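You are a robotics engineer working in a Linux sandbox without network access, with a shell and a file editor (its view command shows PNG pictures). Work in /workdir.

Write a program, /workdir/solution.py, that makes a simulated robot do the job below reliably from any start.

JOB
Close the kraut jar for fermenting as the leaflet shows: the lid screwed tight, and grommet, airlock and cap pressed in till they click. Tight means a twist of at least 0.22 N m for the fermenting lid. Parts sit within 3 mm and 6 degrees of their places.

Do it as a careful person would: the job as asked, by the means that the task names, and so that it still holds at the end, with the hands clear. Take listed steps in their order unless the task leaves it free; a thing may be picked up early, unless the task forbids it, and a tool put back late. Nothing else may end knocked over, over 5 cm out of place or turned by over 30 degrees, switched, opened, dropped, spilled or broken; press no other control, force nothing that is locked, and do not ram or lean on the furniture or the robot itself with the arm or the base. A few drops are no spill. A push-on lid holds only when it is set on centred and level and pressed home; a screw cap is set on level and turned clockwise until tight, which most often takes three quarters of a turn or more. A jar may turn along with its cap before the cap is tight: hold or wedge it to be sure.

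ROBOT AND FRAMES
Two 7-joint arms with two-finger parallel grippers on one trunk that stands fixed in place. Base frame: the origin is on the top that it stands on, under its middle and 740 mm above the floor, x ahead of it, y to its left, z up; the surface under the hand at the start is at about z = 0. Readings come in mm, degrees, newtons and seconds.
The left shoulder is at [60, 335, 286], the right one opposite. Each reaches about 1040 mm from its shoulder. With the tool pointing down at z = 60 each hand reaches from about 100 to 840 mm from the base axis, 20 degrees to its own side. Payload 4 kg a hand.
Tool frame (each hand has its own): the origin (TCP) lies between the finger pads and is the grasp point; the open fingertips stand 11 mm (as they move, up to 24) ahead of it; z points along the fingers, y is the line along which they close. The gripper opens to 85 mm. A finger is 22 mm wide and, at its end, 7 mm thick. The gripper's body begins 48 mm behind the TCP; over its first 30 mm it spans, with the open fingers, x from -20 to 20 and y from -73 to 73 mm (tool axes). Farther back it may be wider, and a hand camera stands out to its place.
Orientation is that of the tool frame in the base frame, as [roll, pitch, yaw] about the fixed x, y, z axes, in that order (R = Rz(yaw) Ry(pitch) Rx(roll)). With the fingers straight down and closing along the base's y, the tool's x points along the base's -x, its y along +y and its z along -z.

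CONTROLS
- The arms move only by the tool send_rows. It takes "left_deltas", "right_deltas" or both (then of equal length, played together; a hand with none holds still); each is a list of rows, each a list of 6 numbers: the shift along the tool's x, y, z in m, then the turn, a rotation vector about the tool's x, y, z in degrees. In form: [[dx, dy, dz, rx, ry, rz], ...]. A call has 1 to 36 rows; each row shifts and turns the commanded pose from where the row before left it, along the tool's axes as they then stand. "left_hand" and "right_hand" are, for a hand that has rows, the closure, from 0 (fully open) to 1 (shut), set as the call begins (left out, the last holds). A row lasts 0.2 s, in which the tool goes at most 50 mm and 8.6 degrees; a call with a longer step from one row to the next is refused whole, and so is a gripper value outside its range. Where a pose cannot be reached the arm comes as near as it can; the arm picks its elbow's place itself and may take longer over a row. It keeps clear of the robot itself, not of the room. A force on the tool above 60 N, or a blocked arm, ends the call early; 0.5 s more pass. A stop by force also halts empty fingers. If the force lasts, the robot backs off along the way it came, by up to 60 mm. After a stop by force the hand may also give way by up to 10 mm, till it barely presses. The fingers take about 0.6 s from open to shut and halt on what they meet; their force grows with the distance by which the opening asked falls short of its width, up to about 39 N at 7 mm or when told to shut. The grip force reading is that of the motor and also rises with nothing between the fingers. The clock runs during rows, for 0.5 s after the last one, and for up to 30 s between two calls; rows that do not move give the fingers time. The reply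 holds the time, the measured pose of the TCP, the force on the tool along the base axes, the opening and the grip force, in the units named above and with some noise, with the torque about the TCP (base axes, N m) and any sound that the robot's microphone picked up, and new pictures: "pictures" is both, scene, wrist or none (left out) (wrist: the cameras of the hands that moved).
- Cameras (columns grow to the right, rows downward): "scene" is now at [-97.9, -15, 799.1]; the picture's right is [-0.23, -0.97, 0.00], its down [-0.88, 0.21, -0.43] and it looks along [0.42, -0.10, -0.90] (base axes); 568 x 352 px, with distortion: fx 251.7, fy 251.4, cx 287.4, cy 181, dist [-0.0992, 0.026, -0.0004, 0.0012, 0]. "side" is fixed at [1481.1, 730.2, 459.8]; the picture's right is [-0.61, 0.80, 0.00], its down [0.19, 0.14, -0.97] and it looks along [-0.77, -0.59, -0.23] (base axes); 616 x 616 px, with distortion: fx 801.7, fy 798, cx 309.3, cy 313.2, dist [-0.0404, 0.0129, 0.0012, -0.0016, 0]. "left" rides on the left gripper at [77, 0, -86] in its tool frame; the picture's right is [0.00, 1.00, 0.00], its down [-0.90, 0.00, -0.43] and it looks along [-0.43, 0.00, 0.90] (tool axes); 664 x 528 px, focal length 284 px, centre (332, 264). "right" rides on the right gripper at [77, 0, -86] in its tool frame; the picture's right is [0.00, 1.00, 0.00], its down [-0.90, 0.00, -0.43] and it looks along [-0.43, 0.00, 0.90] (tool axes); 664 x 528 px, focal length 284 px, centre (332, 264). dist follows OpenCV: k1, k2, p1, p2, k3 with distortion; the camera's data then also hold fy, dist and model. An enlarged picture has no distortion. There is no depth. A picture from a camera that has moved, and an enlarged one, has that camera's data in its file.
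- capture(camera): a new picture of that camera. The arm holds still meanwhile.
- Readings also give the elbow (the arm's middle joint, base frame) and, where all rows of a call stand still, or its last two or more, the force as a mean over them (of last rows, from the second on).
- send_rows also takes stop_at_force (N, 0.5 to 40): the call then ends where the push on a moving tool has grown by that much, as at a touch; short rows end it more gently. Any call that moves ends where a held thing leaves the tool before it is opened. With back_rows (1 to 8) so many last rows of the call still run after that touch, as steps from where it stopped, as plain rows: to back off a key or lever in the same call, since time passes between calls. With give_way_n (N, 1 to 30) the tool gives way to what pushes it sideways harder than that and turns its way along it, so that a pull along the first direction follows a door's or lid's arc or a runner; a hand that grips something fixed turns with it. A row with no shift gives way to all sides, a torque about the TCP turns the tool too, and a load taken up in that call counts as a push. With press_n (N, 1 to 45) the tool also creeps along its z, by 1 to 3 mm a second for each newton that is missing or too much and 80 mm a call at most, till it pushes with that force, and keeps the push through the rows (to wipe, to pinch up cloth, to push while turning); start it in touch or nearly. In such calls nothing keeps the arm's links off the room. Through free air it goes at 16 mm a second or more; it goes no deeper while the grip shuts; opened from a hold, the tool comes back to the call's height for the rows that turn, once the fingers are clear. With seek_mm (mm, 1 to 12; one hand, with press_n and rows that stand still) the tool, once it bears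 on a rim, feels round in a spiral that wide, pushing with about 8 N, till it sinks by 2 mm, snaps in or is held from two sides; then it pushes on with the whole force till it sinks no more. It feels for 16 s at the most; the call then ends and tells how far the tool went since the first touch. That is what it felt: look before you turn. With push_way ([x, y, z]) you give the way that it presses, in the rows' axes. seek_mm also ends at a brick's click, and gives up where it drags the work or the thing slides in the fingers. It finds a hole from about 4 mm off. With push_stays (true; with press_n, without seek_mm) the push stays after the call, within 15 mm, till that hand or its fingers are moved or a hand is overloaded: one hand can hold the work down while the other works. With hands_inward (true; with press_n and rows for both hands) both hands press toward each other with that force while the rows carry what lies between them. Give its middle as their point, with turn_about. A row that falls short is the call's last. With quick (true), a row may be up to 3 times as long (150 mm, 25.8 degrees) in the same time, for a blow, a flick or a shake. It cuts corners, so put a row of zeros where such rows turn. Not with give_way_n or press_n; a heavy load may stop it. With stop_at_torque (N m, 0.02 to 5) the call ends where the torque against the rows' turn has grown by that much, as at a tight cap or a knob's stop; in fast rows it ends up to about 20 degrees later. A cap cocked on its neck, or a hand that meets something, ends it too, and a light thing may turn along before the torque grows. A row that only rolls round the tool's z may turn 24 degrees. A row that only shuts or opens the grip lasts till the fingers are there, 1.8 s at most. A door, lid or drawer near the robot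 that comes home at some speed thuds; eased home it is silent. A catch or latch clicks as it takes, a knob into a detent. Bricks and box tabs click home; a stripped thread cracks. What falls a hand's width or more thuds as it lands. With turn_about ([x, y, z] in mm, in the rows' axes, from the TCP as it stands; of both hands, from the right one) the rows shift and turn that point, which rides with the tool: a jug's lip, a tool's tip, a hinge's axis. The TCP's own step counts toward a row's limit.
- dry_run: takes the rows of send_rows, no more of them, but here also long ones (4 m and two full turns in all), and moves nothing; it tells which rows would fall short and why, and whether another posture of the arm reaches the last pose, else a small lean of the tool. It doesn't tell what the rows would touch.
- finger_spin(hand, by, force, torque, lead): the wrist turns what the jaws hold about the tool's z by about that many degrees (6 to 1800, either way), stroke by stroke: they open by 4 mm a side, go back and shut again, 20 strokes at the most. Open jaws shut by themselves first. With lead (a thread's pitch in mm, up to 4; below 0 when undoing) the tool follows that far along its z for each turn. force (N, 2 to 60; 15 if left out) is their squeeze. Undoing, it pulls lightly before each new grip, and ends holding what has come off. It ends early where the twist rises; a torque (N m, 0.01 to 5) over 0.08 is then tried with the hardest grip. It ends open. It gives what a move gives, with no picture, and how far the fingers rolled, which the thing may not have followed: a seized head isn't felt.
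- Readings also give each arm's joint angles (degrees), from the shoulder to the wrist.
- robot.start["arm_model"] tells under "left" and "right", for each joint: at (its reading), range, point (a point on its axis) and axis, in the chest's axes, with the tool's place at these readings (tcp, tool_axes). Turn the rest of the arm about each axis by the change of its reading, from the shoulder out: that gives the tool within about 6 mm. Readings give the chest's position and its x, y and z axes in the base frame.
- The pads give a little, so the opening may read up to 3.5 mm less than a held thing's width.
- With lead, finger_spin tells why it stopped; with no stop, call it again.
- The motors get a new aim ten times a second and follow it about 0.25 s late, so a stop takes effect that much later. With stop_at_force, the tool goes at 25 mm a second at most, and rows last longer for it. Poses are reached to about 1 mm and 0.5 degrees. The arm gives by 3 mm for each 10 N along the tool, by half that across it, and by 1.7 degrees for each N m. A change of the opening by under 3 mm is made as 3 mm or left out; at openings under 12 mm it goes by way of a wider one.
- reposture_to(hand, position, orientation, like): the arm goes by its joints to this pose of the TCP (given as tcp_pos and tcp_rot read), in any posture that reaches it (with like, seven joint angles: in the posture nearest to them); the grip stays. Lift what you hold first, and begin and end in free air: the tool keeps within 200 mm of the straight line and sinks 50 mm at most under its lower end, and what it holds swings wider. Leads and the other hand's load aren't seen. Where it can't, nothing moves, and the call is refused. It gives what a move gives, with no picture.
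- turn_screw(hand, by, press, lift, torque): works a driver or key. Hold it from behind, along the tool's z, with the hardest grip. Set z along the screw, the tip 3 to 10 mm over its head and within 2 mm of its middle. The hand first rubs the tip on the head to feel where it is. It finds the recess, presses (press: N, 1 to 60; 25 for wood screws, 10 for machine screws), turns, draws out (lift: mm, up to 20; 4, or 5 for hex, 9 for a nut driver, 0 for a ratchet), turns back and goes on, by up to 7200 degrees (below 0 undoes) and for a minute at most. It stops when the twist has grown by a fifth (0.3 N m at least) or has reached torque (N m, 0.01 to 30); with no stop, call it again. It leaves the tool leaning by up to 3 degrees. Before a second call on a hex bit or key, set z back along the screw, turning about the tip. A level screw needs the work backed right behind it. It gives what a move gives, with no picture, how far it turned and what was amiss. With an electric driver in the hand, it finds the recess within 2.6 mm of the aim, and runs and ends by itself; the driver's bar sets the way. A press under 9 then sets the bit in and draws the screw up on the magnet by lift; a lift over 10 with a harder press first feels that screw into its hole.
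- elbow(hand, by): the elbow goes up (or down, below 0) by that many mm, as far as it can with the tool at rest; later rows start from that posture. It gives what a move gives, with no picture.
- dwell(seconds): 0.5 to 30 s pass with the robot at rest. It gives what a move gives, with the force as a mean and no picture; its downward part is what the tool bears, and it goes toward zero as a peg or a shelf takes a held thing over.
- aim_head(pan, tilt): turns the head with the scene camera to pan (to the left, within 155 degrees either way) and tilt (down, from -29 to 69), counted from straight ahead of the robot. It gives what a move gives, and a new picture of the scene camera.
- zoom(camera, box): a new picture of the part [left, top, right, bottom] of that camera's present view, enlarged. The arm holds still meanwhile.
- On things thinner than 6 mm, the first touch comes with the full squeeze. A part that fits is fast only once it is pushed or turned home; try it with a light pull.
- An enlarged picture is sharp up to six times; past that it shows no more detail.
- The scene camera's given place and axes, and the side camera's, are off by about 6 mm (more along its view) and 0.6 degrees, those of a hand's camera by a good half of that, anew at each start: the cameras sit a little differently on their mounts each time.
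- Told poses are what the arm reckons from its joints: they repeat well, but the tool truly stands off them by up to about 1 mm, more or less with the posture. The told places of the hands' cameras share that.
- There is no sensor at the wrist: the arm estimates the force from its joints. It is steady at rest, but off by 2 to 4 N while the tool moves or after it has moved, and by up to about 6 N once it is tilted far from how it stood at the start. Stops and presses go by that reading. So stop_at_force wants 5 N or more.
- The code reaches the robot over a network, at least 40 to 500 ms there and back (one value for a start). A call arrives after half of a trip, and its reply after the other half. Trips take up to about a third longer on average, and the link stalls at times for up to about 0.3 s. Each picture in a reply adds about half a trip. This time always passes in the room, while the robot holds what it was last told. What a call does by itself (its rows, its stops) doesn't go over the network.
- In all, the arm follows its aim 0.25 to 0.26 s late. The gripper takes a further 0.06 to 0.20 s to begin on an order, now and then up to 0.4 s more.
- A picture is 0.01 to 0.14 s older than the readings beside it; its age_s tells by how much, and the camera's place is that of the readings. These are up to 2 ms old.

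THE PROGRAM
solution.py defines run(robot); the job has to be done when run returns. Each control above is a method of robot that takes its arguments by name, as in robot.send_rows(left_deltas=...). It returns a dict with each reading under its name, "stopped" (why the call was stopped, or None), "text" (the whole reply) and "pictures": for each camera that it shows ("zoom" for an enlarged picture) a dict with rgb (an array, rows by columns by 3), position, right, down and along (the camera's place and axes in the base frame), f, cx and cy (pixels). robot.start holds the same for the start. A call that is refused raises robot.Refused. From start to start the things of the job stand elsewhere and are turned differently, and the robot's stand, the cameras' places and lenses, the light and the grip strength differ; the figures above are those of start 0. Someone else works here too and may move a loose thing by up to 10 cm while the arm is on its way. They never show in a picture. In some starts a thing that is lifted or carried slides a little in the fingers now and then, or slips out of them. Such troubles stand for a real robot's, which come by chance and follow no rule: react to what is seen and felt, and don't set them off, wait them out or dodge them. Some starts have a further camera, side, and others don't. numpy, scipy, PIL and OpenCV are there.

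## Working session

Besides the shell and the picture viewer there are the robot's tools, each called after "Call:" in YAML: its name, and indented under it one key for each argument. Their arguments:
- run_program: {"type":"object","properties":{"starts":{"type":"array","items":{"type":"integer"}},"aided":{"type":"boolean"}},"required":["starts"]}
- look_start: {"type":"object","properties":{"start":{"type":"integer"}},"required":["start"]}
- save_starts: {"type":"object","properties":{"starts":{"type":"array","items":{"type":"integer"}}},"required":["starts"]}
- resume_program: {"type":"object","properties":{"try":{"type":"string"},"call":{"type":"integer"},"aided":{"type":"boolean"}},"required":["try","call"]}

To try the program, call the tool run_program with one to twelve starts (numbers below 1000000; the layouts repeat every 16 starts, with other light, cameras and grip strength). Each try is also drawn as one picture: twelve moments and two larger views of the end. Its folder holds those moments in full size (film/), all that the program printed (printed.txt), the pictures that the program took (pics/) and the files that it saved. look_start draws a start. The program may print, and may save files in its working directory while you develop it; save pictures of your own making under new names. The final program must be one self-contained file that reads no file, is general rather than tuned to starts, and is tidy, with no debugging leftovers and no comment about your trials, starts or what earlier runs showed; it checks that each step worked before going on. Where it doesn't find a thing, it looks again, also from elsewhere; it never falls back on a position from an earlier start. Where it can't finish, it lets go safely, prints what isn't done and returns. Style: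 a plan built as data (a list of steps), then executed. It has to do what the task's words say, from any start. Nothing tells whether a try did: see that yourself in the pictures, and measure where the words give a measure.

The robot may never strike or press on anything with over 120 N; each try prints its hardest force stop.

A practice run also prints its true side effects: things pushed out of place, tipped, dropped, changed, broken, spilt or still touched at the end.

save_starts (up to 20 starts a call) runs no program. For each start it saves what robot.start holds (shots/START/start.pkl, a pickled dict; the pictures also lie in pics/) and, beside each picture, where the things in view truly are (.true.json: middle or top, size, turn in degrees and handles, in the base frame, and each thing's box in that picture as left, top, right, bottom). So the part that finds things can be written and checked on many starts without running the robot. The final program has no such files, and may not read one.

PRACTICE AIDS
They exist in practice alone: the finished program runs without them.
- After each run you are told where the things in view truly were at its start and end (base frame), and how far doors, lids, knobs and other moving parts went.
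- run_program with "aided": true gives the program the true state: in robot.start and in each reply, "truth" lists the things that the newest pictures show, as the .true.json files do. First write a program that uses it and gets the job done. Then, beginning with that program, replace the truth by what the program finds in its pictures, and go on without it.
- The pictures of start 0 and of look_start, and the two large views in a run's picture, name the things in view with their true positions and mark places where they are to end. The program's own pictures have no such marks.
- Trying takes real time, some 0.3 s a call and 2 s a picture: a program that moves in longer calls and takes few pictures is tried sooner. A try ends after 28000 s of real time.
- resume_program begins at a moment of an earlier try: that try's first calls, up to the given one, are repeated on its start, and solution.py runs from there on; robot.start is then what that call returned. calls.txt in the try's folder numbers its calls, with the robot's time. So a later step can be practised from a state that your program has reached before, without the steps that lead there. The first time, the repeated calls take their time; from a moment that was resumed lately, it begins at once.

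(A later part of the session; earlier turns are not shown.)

View /tmp/m0.png

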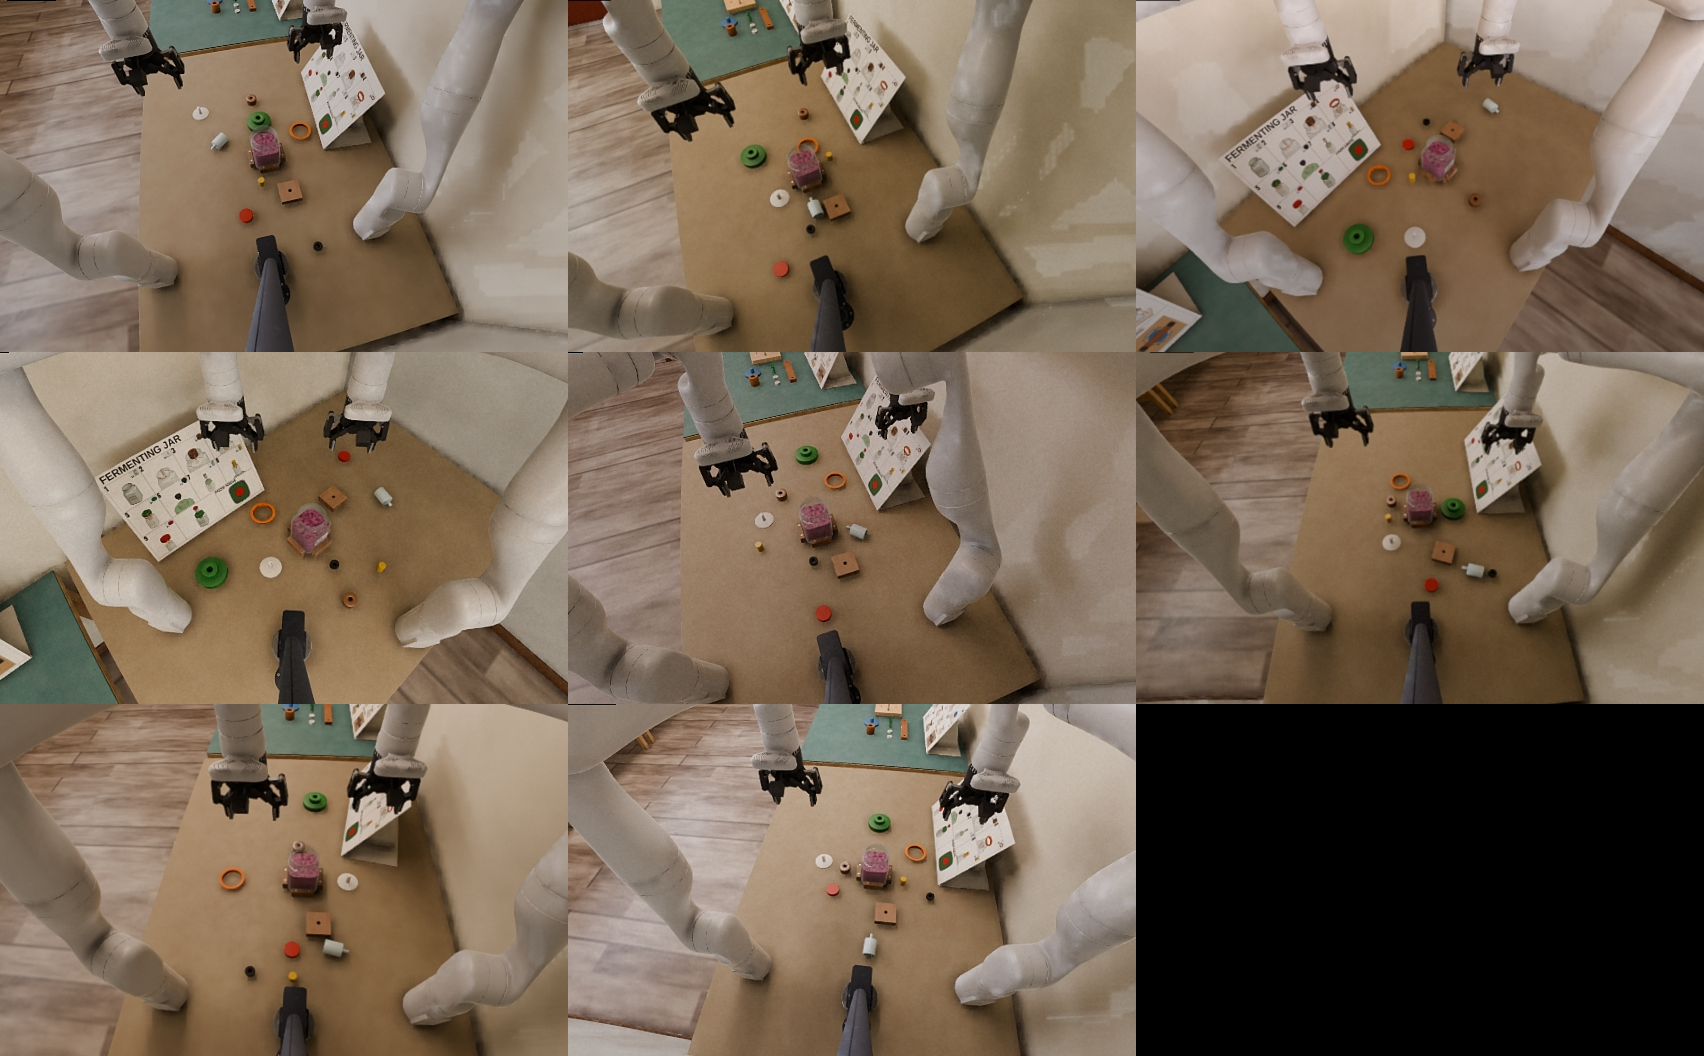

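View /tmp/m1.png

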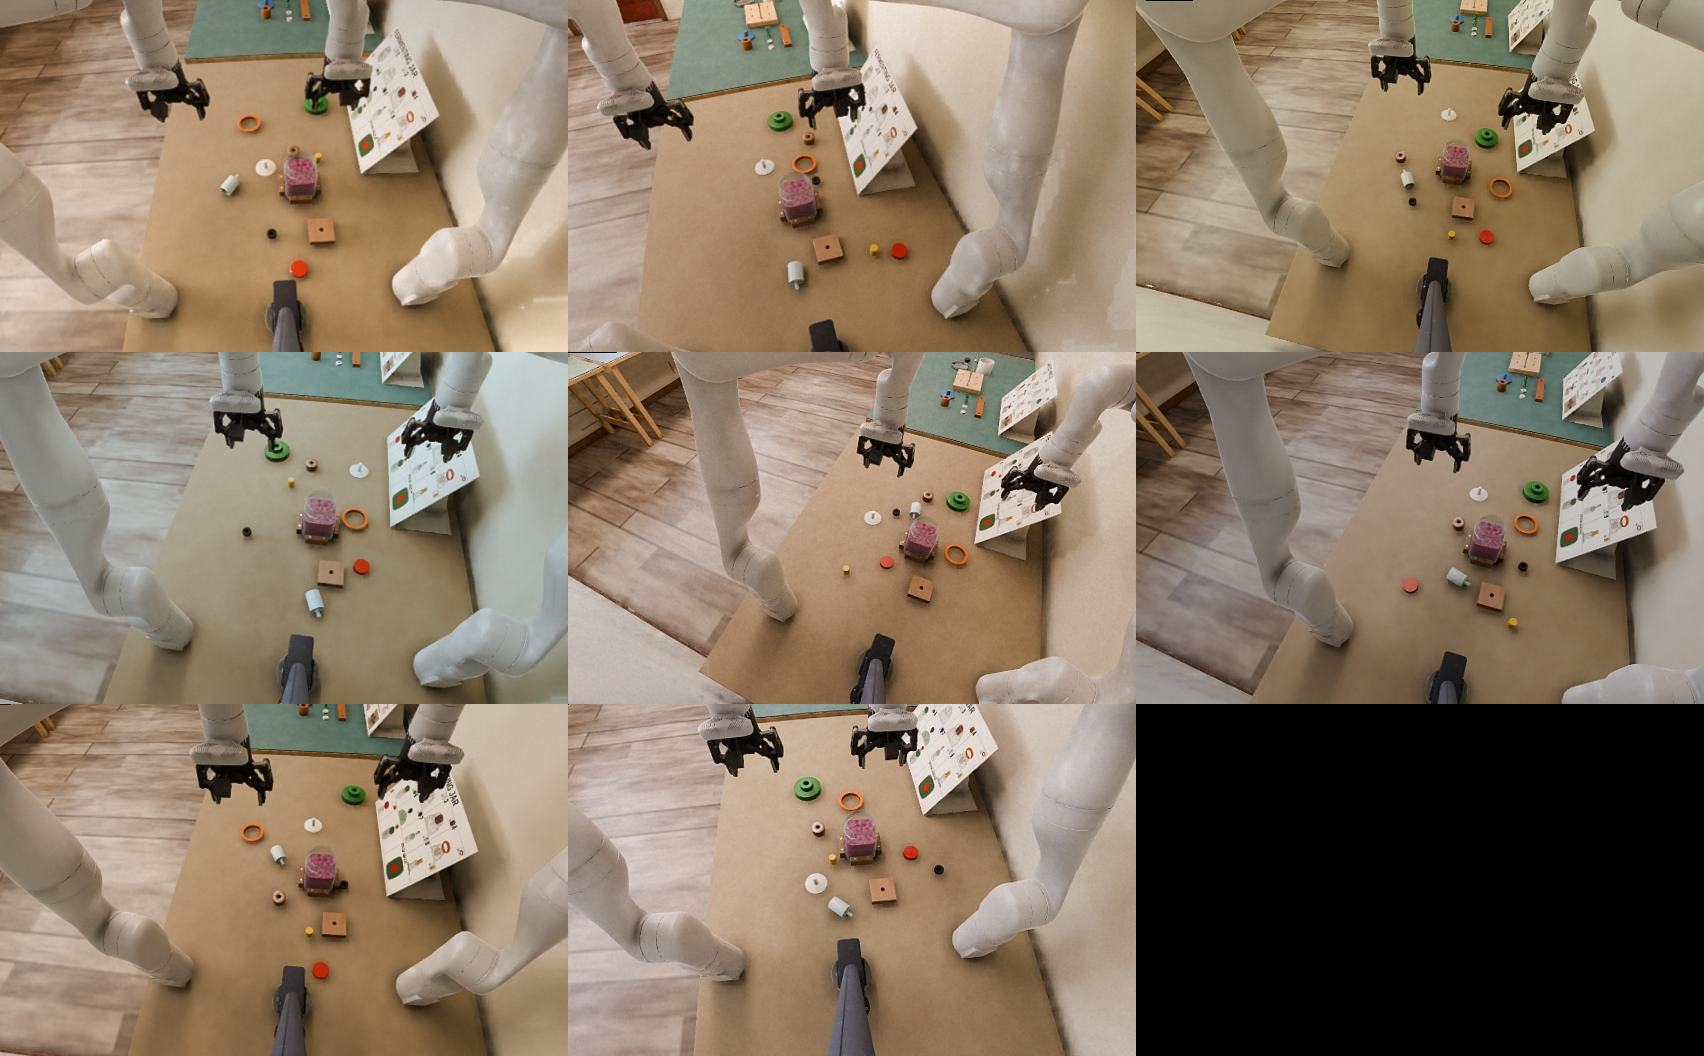

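```bash
cd /workdir; cat > solution.py <<'E'
import numpy as np
from PIL import Image
def run(robot):
    def z(cam, box, name):
        r = robot.zoom(camera=cam, box=box)
        p = r['pictures']['zoom']
        Image.fromarray(p['rgb']).save(name+'.png')
        print(name, p['rgb'].shape, {k:v for k,v in p.items() if k!='rgb'})
        return r
    r=z('side',[0,220,250,430],'leaf_side')
    print(r['text'])
    z('side',[0,255,110,365],'leaf_a')
    z('side',[100,235,210,345],'leaf_b')
    z('side',[20,320,130,430],'leaf_c')
    z('side',[125,290,235,400],'leaf_d')
    z('side',[285,300,395,410],'jar')
    z('side',[205,355,315,465],'lid')
    z('side',[320,385,430,495],'cup')
    z('side',[360,305,470,415],'small')
E
```

```text
(no output)
```

Call:
run_program:
  starts: [0]
  aided: true

```text
start 0: the program ran to its end; ended at 4 s after 9 calls; force stops 0; side effects: none; picture: runs/002_start0/film.png
truly, at the start (base frame, mm): stemmed press plate middle [653.0, 164.0, 20.0], turned -170.0 degrees; stoneware weight middle [666.0, -51.0, 13.0], turned -132.0 degrees; lip seal middle [470.0, -209.0, 6.0], turned 5.0 degrees; airlock bell middle [284.0, -23.0, 16.0], turned -47.0 degrees; fermenting lid middle [547.0, -61.0, 19.0], turned 113.0 degrees; rubber grommet middle [29.0, -151.0, 10.0], turned -166.0 degrees; airlock cup middle [479.0, 106.0, 19.0], turned 65.0 degrees; airlock cap middle [180.0, 49.0, 7.0], turned -87.0 degrees; fermenting jar leaflet middle [576.0, -380.0, 133.0], turned 177.0 degrees; square kraut jar middle [388.0, -60.0, 68.0], turned 180.0 degrees; airlock block middle [228.0, -110.0, 12.0], turned 180.0 degrees
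truly, at the end (base frame, mm): stemmed press plate middle [653.0, 164.0, 20.0], turned -170.0 degrees; stoneware weight middle [666.0, -51.0, 13.0], turned -132.0 degrees; lip seal middle [470.0, -209.0, 6.0], turned 5.0 degrees; airlock bell middle [284.0, -23.0, 16.0], turned -47.0 degrees; fermenting lid middle [547.0, -61.0, 19.0], turned 113.0 degrees; rubber grommet middle [29.0, -151.0, 10.0], turned -166.0 degrees; airlock cup middle [479.0, 106.0, 19.0], turned 65.0 degrees; airlock cap middle [180.0, 49.0, 7.0], turned -87.0 degrees; fermenting jar leaflet middle [576.0, -380.0, 133.0], turned 177.0 degrees; square kraut jar middle [388.0, -60.0, 68.0], turned 180.0 degrees; airlock block middle [228.0, -110.0, 12.0], turned 180.0 degrees
leaf_side (616, 616, 3) {'position': array([1481.1,  730.2,  459.8]), 'right': array([-0.606 ,  0.7955,  0.    ]), 'down': array([ 0.1854,  0.1412, -0.9725]), 'along': array([-0.7736, -0.5893, -0.2331]), 'f': 1963.5, 'cx': 761.1, 'cy': 279.1, 'age_s': 0.106}
2.45 times; it has an f, cx and cy of its own
leaf_a (616, 616, 3) {'position': array([1481.1,  730.2,  459.8]), 'right': array([-0.606 ,  0.7955,  0.    ]), 'down': array([ 0.1854,  0.1412, -0.9725]), 'along': array([-0.7736, -0.5893, -0.2331]), 'f': 4445.5, 'cx': 1722.3, 'cy': 326.7, 'age_s': 0.04}
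leaf_b (616, 616, 3) {'position': array([1481.1,  730.2,  459.8]), 'right': array([-0.606 ,  0.7955,  0.    ]), 'down': array([ 0.1854,  0.1412, -0.9725]), 'along': array([-0.7736, -0.5893, -0.2331]), 'f': 4459.0, 'cx': 1167.3, 'cy': 438.3, 'age_s': 0.078}
leaf_c (616, 616, 3) {'position': array([1481.1,  730.2,  459.8]), 'right': array([-0.606 ,  0.7955,  0.    ]), 'down': array([ 0.1854,  0.1412, -0.9725]), 'along': array([-0.7736, -0.5893, -0.2331]), 'f': 4452.3, 'cx': 1612.6, 'cy': -37.7, 'age_s': 0.106}
leaf_d (616, 616, 3) {'position': array([1481.1,  730.2,  459.8]), 'right': array([-0.606 ,  0.7955,  0.    ]), 'down': array([ 0.1854,  0.1412, -0.9725]), 'along': array([-0.7736, -0.5893, -0.2331]), 'f': 4462.4, 'cx': 1028.1, 'cy': 130.2, 'age_s': 0.087}
jar (616, 616, 3) {'position': array([1481.1,  730.2,  459.8]), 'right': array([-0.606 ,  0.7955,  0.    ]), 'down': array([ 0.1854,  0.1412, -0.9725]), 'along': array([-0.7736, -0.5893, -0.2331]), 'f': 4465.8, 'cx': 136.6, 'cy': 73.9, 'age_s': 0.088}
lid (616, 616, 3) {'position': array([1481.1,  730.2,  459.8]), 'right': array([-0.606 ,  0.7955,  0.    ]), 'down': array([ 0.1854,  0.1412, -0.9725]), 'along': array([-0.7736, -0.5893, -0.2331]), 'f': 4462.4, 'cx': 582.4, 'cy': -233.7, 'age_s': 0.1}
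cup (616, 616, 3) {'position': array([1481.1,  730.2,  459.8]), 'right': array([-0.606 ,  0.7955,  0.    ]), 'down': array([ 0.1854,  0.1412, -0.9725]), 'along': array([-0.7736, -0.5893, -0.2331]), 'f': 4452.3, 'cx': -58.1, 'cy': -400.7, 'age_s': 0.064}
small (616, 616, 3) {'position': array([1481.1,  730.2,  459.8]), 'right': array([-0.606 ,  0.7955,  0.    ]), 'down': array([ 0.1854,  0.1412, -0.9725]), 'along': array([-0.7736, -0.5893, -0.2331]), 'f': 4459.0, 'cx': -281.4, 'cy': 45.9, 'age_s': 0.075}
```

```bash
cd /workdir; ls runs/*; cd runs/002_start0; cat calls.txt; ls pics film; python3 - <<'E'
import cv2,numpy as np,glob
def f(n): return cv2.imread(glob.glob('**/'+n+'.png',recursive=True)[0])
cv2.imwrite('/tmp/a.png',np.vstack([np.hstack([f('leaf_a'),f('leaf_b')]),np.hstack([f('leaf_c'),f('leaf_d')])]))
cv2.imwrite('/tmp/b.png',np.vstack([np.hstack([f('jar'),f('lid')]),np.hstack([f('cup'),f('small')])]))
E
```

```text
calls.txt
cup.png
film
film.png
jar.png
leaf_a.png
leaf_b.png
leaf_c.png
leaf_d.png
leaf_side.png
lid.png
pics
printed.txt
small.png
solution.py
1 0.1 s zoom
2 0.6 s zoom
3 1.0 s zoom
4 1.5 s zoom
5 1.9 s zoom
6 2.4 s zoom
7 2.9 s zoom
8 3.4 s zoom
9 3.8 s zoom
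film:
00_0s.png
01_0s.png
02_0s.png
03_0s.png
04_0s.png
05_0s.png
06_4s.png
07_4s.png
08_4s.png
09_4s.png
10_4s.png
11_4s.png

pics:
000_left.json
000_left.png
000_right.json
000_right.png
000_scene.json
000_scene.png
000_side.json
000_side.png
001_zoom.json
001_zoom.png
002_zoom.json
002_zoom.png
003_zoom.json
003_zoom.png
004_zoom.json
004_zoom.png
005_zoom.json
005_zoom.png
006_zoom.json
006_zoom.png
007_zoom.json
007_zoom.png
008_zoom.json
008_zoom.png
009_zoom.json
009_zoom.png
```

View /workdir/runs/002_start0/film.png

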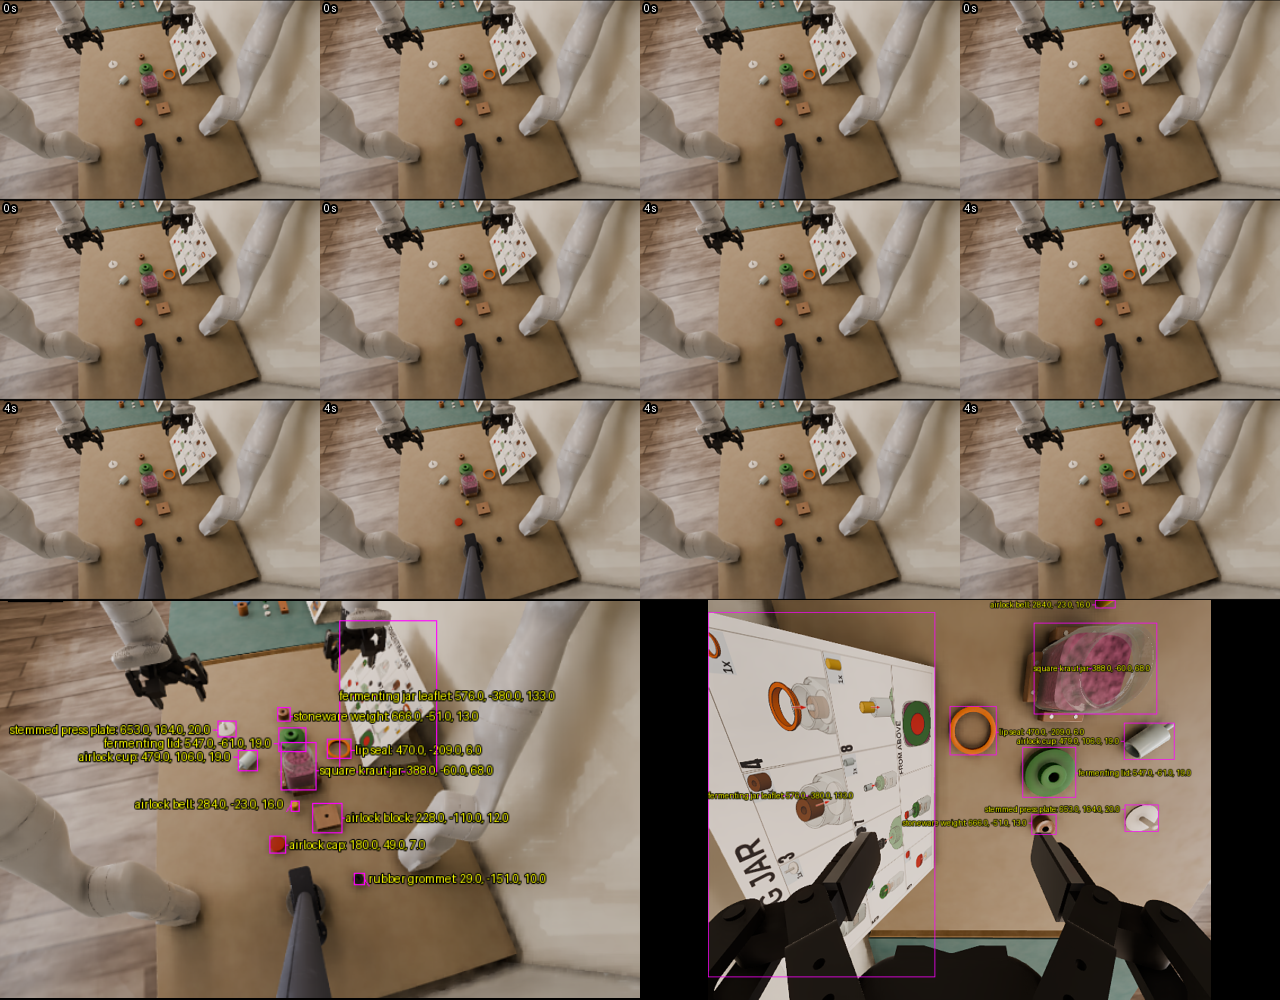

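View /tmp/a.png

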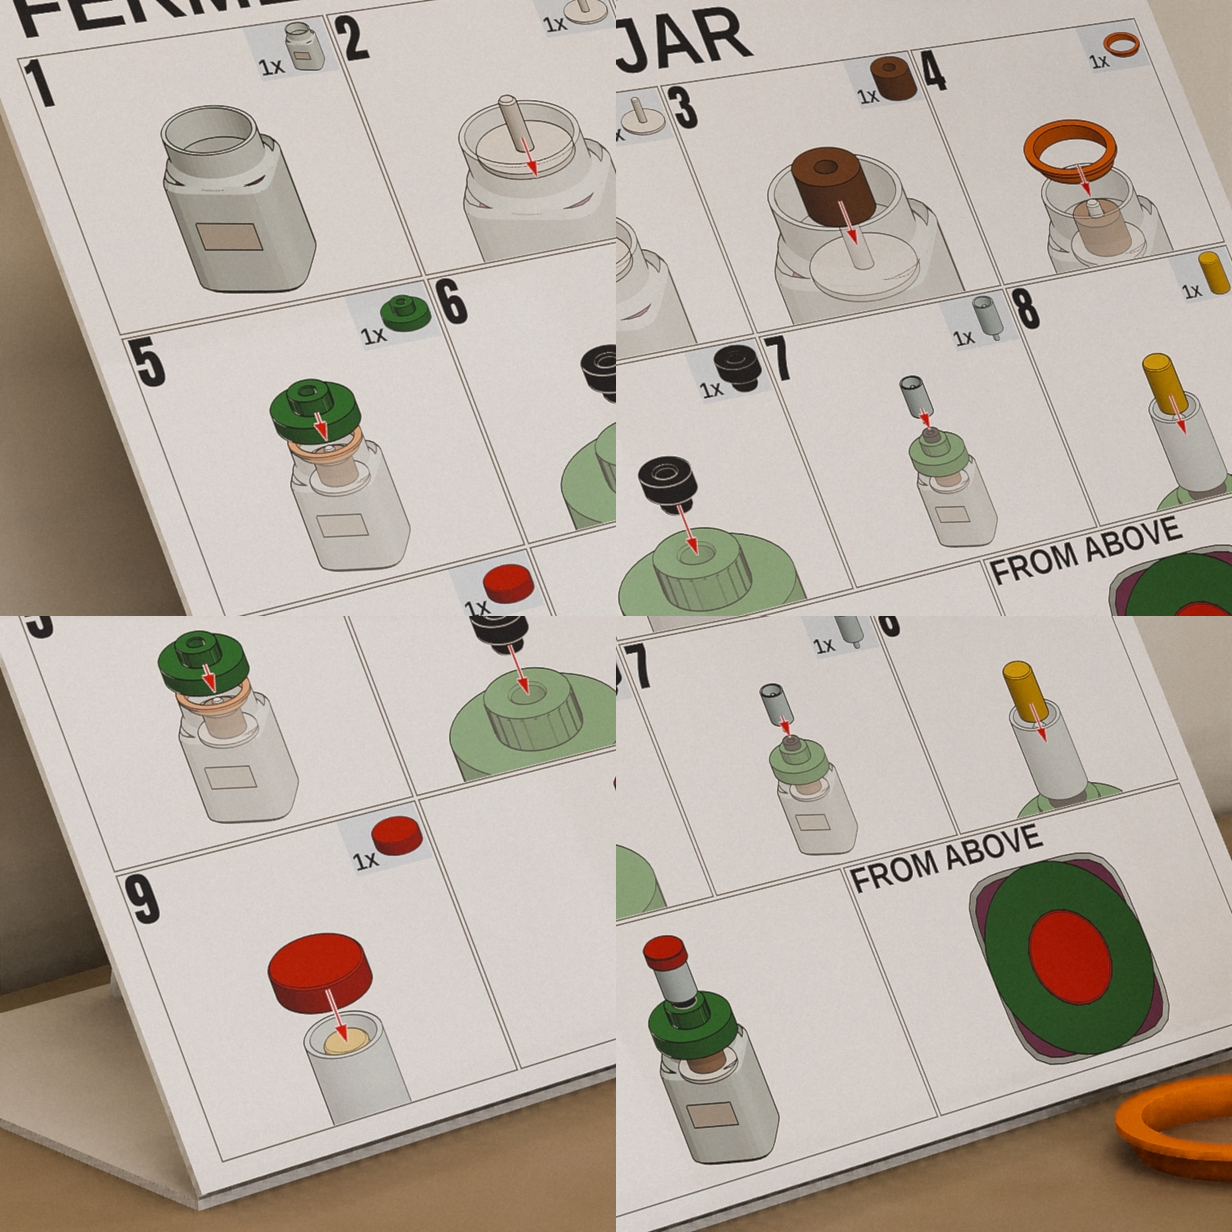

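View /tmp/b.png

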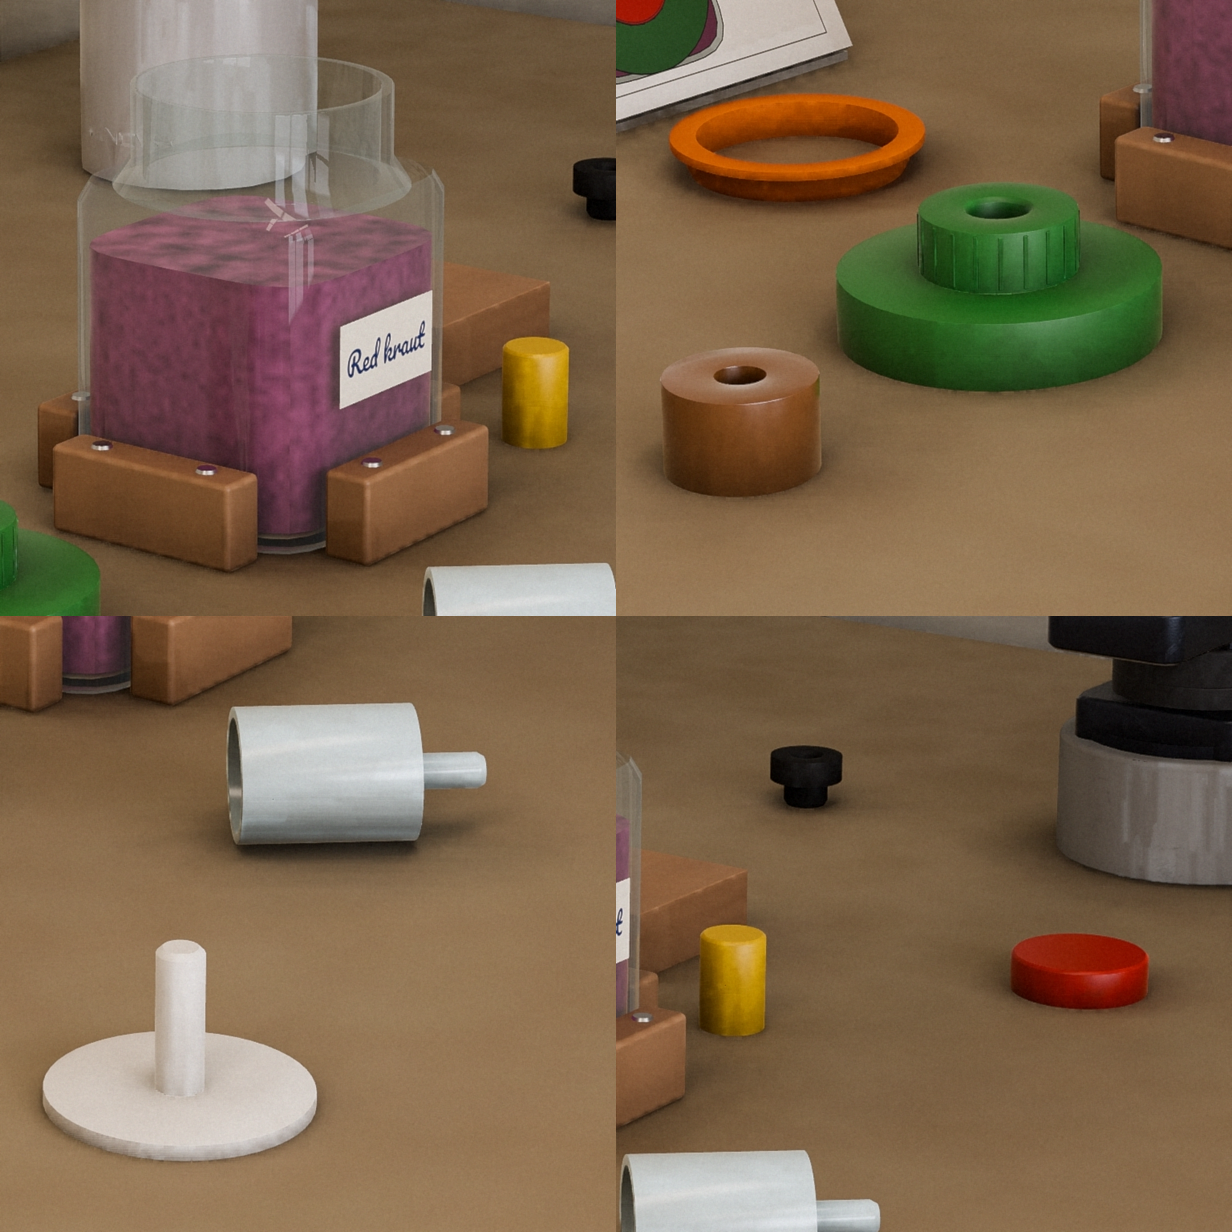

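```bash
cd /workdir; mkdir -p dev
cat > dev/base.py <<'E'
import numpy as np, pickle
from scipy.spatial.transform import Rotation as Rot
from PIL import Image
np.set_printoptions(precision=2, suppress=True, linewidth=170)
def down(yaw, tilt=0):
    # yaw: direction of tool x (camera side); tilt>0: fingers lean toward tool x
    a=np.radians(yaw); x=np.array([np.cos(a),np.sin(a),0]); z=np.array([0,0,-1.]); y=np.cross(z,x)
    return np.c_[x,y,z]@Rot.from_euler('y',tilt,degrees=True).as_matrix()
class B:
    def __init__(s,robot):
        s.robot=robot; s.r=dict(robot.start); s.log=[]
    def upd(s,r):
        s.r.update(r); return r
    def pose(s,h):
        return np.array(s.r[h+'_tcp_pos'],float), Rot.from_euler('xyz',s.r[h+'_tcp_rot'],degrees=True).as_matrix()
    def rows(s,h,p,R=None,step=40,astep=8):
        p0,R0=s.pose(h); R=R0 if R is None else R
        rv=Rot.from_matrix(R0.T@R).as_rotvec(); d=np.array(p)-p0
        n=int(max(1,np.ceil(np.linalg.norm(d)/step),np.ceil(np.degrees(np.linalg.norm(rv))/astep)))
        return [list((R0@Rot.from_rotvec(rv*i/n).as_matrix()).T@d/n/1000)+list(np.degrees(rv)/n) for i in range(n)]
    def move(s,h,p,R=None,step=40,grip=None,say=True,**k):
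        rows=s.rows(h,p,R,step)
        if grip is not None: k[h+'_hand']=grip
        for i in range(0,len(rows),36):
            r=s.upd(s.robot.send_rows(**{h+'_deltas':rows[i:i+36]},**k))
        if say: s.say(h,'move '+str(np.round(p,1)))
        return r
    def grip(s,h,c):
        r=s.upd(s.robot.send_rows(**{h+'_deltas':[[0]*6]*1,h+'_hand':c})); s.say(h,'grip %.2f'%c); return r
    def say(s,h,t=''):
        r=s.r; print(t,'t',r['t'],r[h+'_tcp_pos'],r[h+'_tcp_rot'],'F',r[h+'_wrist_force'],'T',r[h+'_ft_torque'],'gap',r[h+'_finger_gap'],r[h+'_grip_force'],'q',r[h+'_joint angles'],'el',r[h+'_elbow'],r['stopped'] or '')
    def keep(s,name,h,p):
        s.log.append(dict(name=name,pic=p,hand=h,pose=s.pose(h) if h in('left','right') else None,q=s.r.get(h+'_joint angles'),gap=s.r.get(h+'_finger_gap')))
        pickle.dump(s.log,open('log.pkl','wb')); return p
    def cap(s,h,name):
        return s.keep(name,h,s.robot.capture(camera=h)['pictures'][h])
    def zoomat(s,h,P,rad,name):
        p,R=s.pose(h); c=p+R@[77,0,-86]
        M=R@np.array([[0,1,0],[-.903,0,-.43],[-.43,0,.903]]).T
        v=M.T@(np.array(P)-c); u=284*v[:2]/v[2]+[332,264]; w=max(55,284*rad/v[2]); hh=w*528/664
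        box=[int(max(0,u[0]-w)),int(max(0,u[1]-hh)),int(min(664,u[0]+w)),int(min(528,u[1]+hh))]
        return s.keep(name,h,s.robot.zoom(camera=h,box=box)['pictures']['zoom'])
E
cat > dev/e1.py <<'E'
def run(robot):
    b=B(robot); h='left'
    r=robot.dry_run(left_deltas=b.rows(h,[840,-4,30],step=200)); print(r)
    r=robot.dry_run(left_deltas=b.rows(h,[29,-151,30],step=200)); print(r)
    r=robot.dry_run(right_deltas=b.rows('right',[29,-151,30],step=200)); print(r)
    r=robot.dry_run(left_deltas=b.rows(h,[400,100,230],step=200)); print(r)
    r=b.move('right',[380,-330,420]); print(r['text']); print({k:v for k,v in r.items() if k!='text'})
    J=np.array([388,-60,0.])
    for yaw in (180,90,0,-90):
        for z in (200,260):
            b.move(h,J+[0,0,z],down(yaw)); b.move(h,J+[0,0,z],down(yaw))
            b.zoomat(h,J+[0,0,110],90,f'jar_{yaw}_{z}')
        b.cap(h,f'full_{yaw}')
    b.move(h,J+[0,0,260],down(0));b.move(h,J+[0,0,260],down(90))
    for n,P in dict(plate=[653,164,20],weight=[666,-51,13],seal=[470,-209,6],bell=[284,-23,16],lid=[547,-61,19],cup=[479,106,19],cap=[180,49,7],block=[228,-110,12]).items():
        for yaw in ((90,0) if n in('plate','lid','cup') else (90,)):
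            b.move(h,[P[0],P[1],220],down(yaw))
            if n not in('bell',): b.move(h,[P[0],P[1],110],down(yaw))
            b.zoomat(h,P,70,f'{n}_{yaw}')
            b.move(h,[P[0],P[1],220],down(yaw),say=False)
    b.move(h,[400,200,220],down(90))
    for c in (0,.1,.2,.3,.4,.5,.6,.7,.8,.9,1):
        b.grip(h,c); b.cap(h,f'f_{c}')
    r=robot.dwell(seconds=1); print(r['text'])
    r=robot.elbow(hand=h,by=100); print(r['text'])
    r=robot.aim_head(pan=0,tilt=60); print(r['text'])
E
cat dev/base.py dev/e1.py > solution.py
```

```text
(no output)
```

Call:
run_program:
  starts: [0]

```text
start 0: the program ran to its end; ended at 86 s after 104 calls; force stops 0; side effects: none; picture: runs/003_start0/film.png
truly, at the start (base frame, mm): stemmed press plate middle [653.0, 164.0, 20.0], turned -170.0 degrees; stoneware weight middle [666.0, -51.0, 13.0], turned -132.0 degrees; lip seal middle [470.0, -209.0, 6.0], turned 5.0 degrees; airlock bell middle [284.0, -23.0, 16.0], turned -47.0 degrees; fermenting lid middle [547.0, -61.0, 19.0], turned 113.0 degrees; rubber grommet middle [29.0, -151.0, 10.0], turned -166.0 degrees; airlock cup middle [479.0, 106.0, 19.0], turned 65.0 degrees; airlock cap middle [180.0, 49.0, 7.0], turned -87.0 degrees; fermenting jar leaflet middle [576.0, -380.0, 133.0], turned 177.0 degrees; square kraut jar middle [388.0, -60.0, 68.0], turned 180.0 degrees; airlock block middle [228.0, -110.0, 12.0], turned 180.0 degrees
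truly, at the end (base frame, mm): stemmed press plate middle [653.0, 164.0, 20.0], turned -170.0 degrees; stoneware weight middle [666.0, -51.0, 13.0], turned -132.0 degrees; lip seal middle [470.0, -209.0, 6.0], turned 5.0 degrees; airlock bell middle [284.0, -23.0, 16.0], turned -47.0 degrees; fermenting lid middle [547.0, -61.0, 19.0], turned 113.0 degrees; rubber grommet middle [29.0, -151.0, 10.0], turned -166.0 degrees; airlock cup middle [479.0, 106.0, 19.0], turned 65.0 degrees; airlock cap middle [180.0, 49.0, 7.0], turned -87.0 degrees; square kraut jar middle [388.0, -60.0, 68.0], turned 180.0 degrees; fermenting jar leaflet middle [576.0, -380.0, 133.0], turned 177.0 degrees; airlock block middle [228.0, -110.0, 12.0], turned 180.0 degrees
95.0, 418.1] 
t: 84.1
left_tcp_pos: [398.4, 201.0, 219.2]
left_tcp_rot: [179.9, 0.1, 90.3]
left_wrist_force: [0.8, -1.4, 0.3]
left_mean force: [0.82, -1.38, 0.29]
left_ft_torque: [0.28, 0.38, -0.15]
left_finger_gap: 0.0
left_grip_force: 31.2
left_joint angles: [-22.2, 72.4, -117.9, 107.6, 63.4, 109.4, 175.3]
left_elbow: [423.9, 495.0, 418.1]
right_tcp_pos: [426.0, -291.5, 382.5]
right_tcp_rot: [179.9, 0.3, -179.6]
right_wrist_force: [0.8, 0.4, -1.9]
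right_mean force: [0.57, 0.37, -1.77]
right_ft_torque: [-0.12, 0.14, -0.08]
right_finger_gap: 85.2
right_grip_force: 0.1
right_joint angles: [-47.9, 21.1, -77.4, 83.4, 20.6, 91.3, 152.5]
right_elbow: [149.9, -444.9, 681.0]
chest position: [-0.1, -0.1, 285.8]
chest axes: [[1.0, 0.0, 0.0], [0.0, 1.0, 0.0], [0.0, 0.0, 1.0]]
head pan, tilt: [-13.6, 64.4]
hardest press of base, trunk or arm so far: 66 N
stops so far: 1
t: 85.1
left_tcp_pos: [398.4, 201.1, 219.2]
left_tcp_rot: [179.9, 0.1, 90.3]
left_wrist_force: [0.9, -1.5, 0.3]
left_ft_torque: [0.28, 0.41, -0.15]
left_finger_gap: 0.0
left_grip_force: 31.3
left_joint angles: [-22.2, 72.4, -117.9, 107.6, 63.4, 109.4, 175.3]
left_elbow: [423.9, 495.0, 418.1]
left hand out of reach, approached as far as the arm can: row 1
right_tcp_pos: [426.0, -291.5, 382.5]
right_tcp_rot: [179.9, 0.3, -179.6]
right_wrist_force: [0.5, 0.4, -1.8]
right_ft_torque: [-0.1, 0.11, -0.09]
right_finger_gap: 85.2
right_grip_force: 0.1
right_joint angles: [-47.9, 21.1, -77.4, 83.4, 20.6, 91.3, 152.5]
right_elbow: [149.9, -444.9, 681.0]
chest position: [-0.1, -0.1, 285.8]
chest axes: [[1.0, 0.0, 0.0], [0.0, 1.0, 0.0], [0.0, 0.0, 1.0]]
head pan, tilt: [-13.6, 64.4]
hardest press of base, trunk or arm so far: 66 N
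stops so far: 1
t: 86.4
left_tcp_pos: [398.4, 201.1, 219.2]
left_tcp_rot: [179.9, 0.1, 90.3]
left_wrist_force: [0.9, -1.4, 0.3]
left_ft_torque: [0.28, 0.39, -0.16]
left_finger_gap: 0.0
left_grip_force: 31.2
left_joint angles: [-22.2, 72.4, -117.9, 107.6, 63.4, 109.4, 175.3]
left_elbow: [423.9, 495.0, 418.1]
right_tcp_pos: [426.0, -291.5, 382.5]
right_tcp_rot: [179.9, 0.3, -179.6]
right_wrist_force: [0.6, 0.4, -1.8]
right_ft_torque: [-0.11, 0.14, -0.07]
right_finger_gap: 85.2
right_grip_force: 0.1
right_joint angles: [-47.9, 21.1, -77.4, 83.4, 20.6, 91.3, 152.5]
right_elbow: [149.9, -444.9, 681.0]
chest position: [-0.1, -0.1, 285.8]
chest axes: [[1.0, 0.0, 0.0], [0.0, 1.0, 0.0], [0.0, 0.0, 1.0]]
head pan, tilt: [-0.1, 59.9]
hardest press of base, trunk or arm so far: 66 N
stops so far: 1
```

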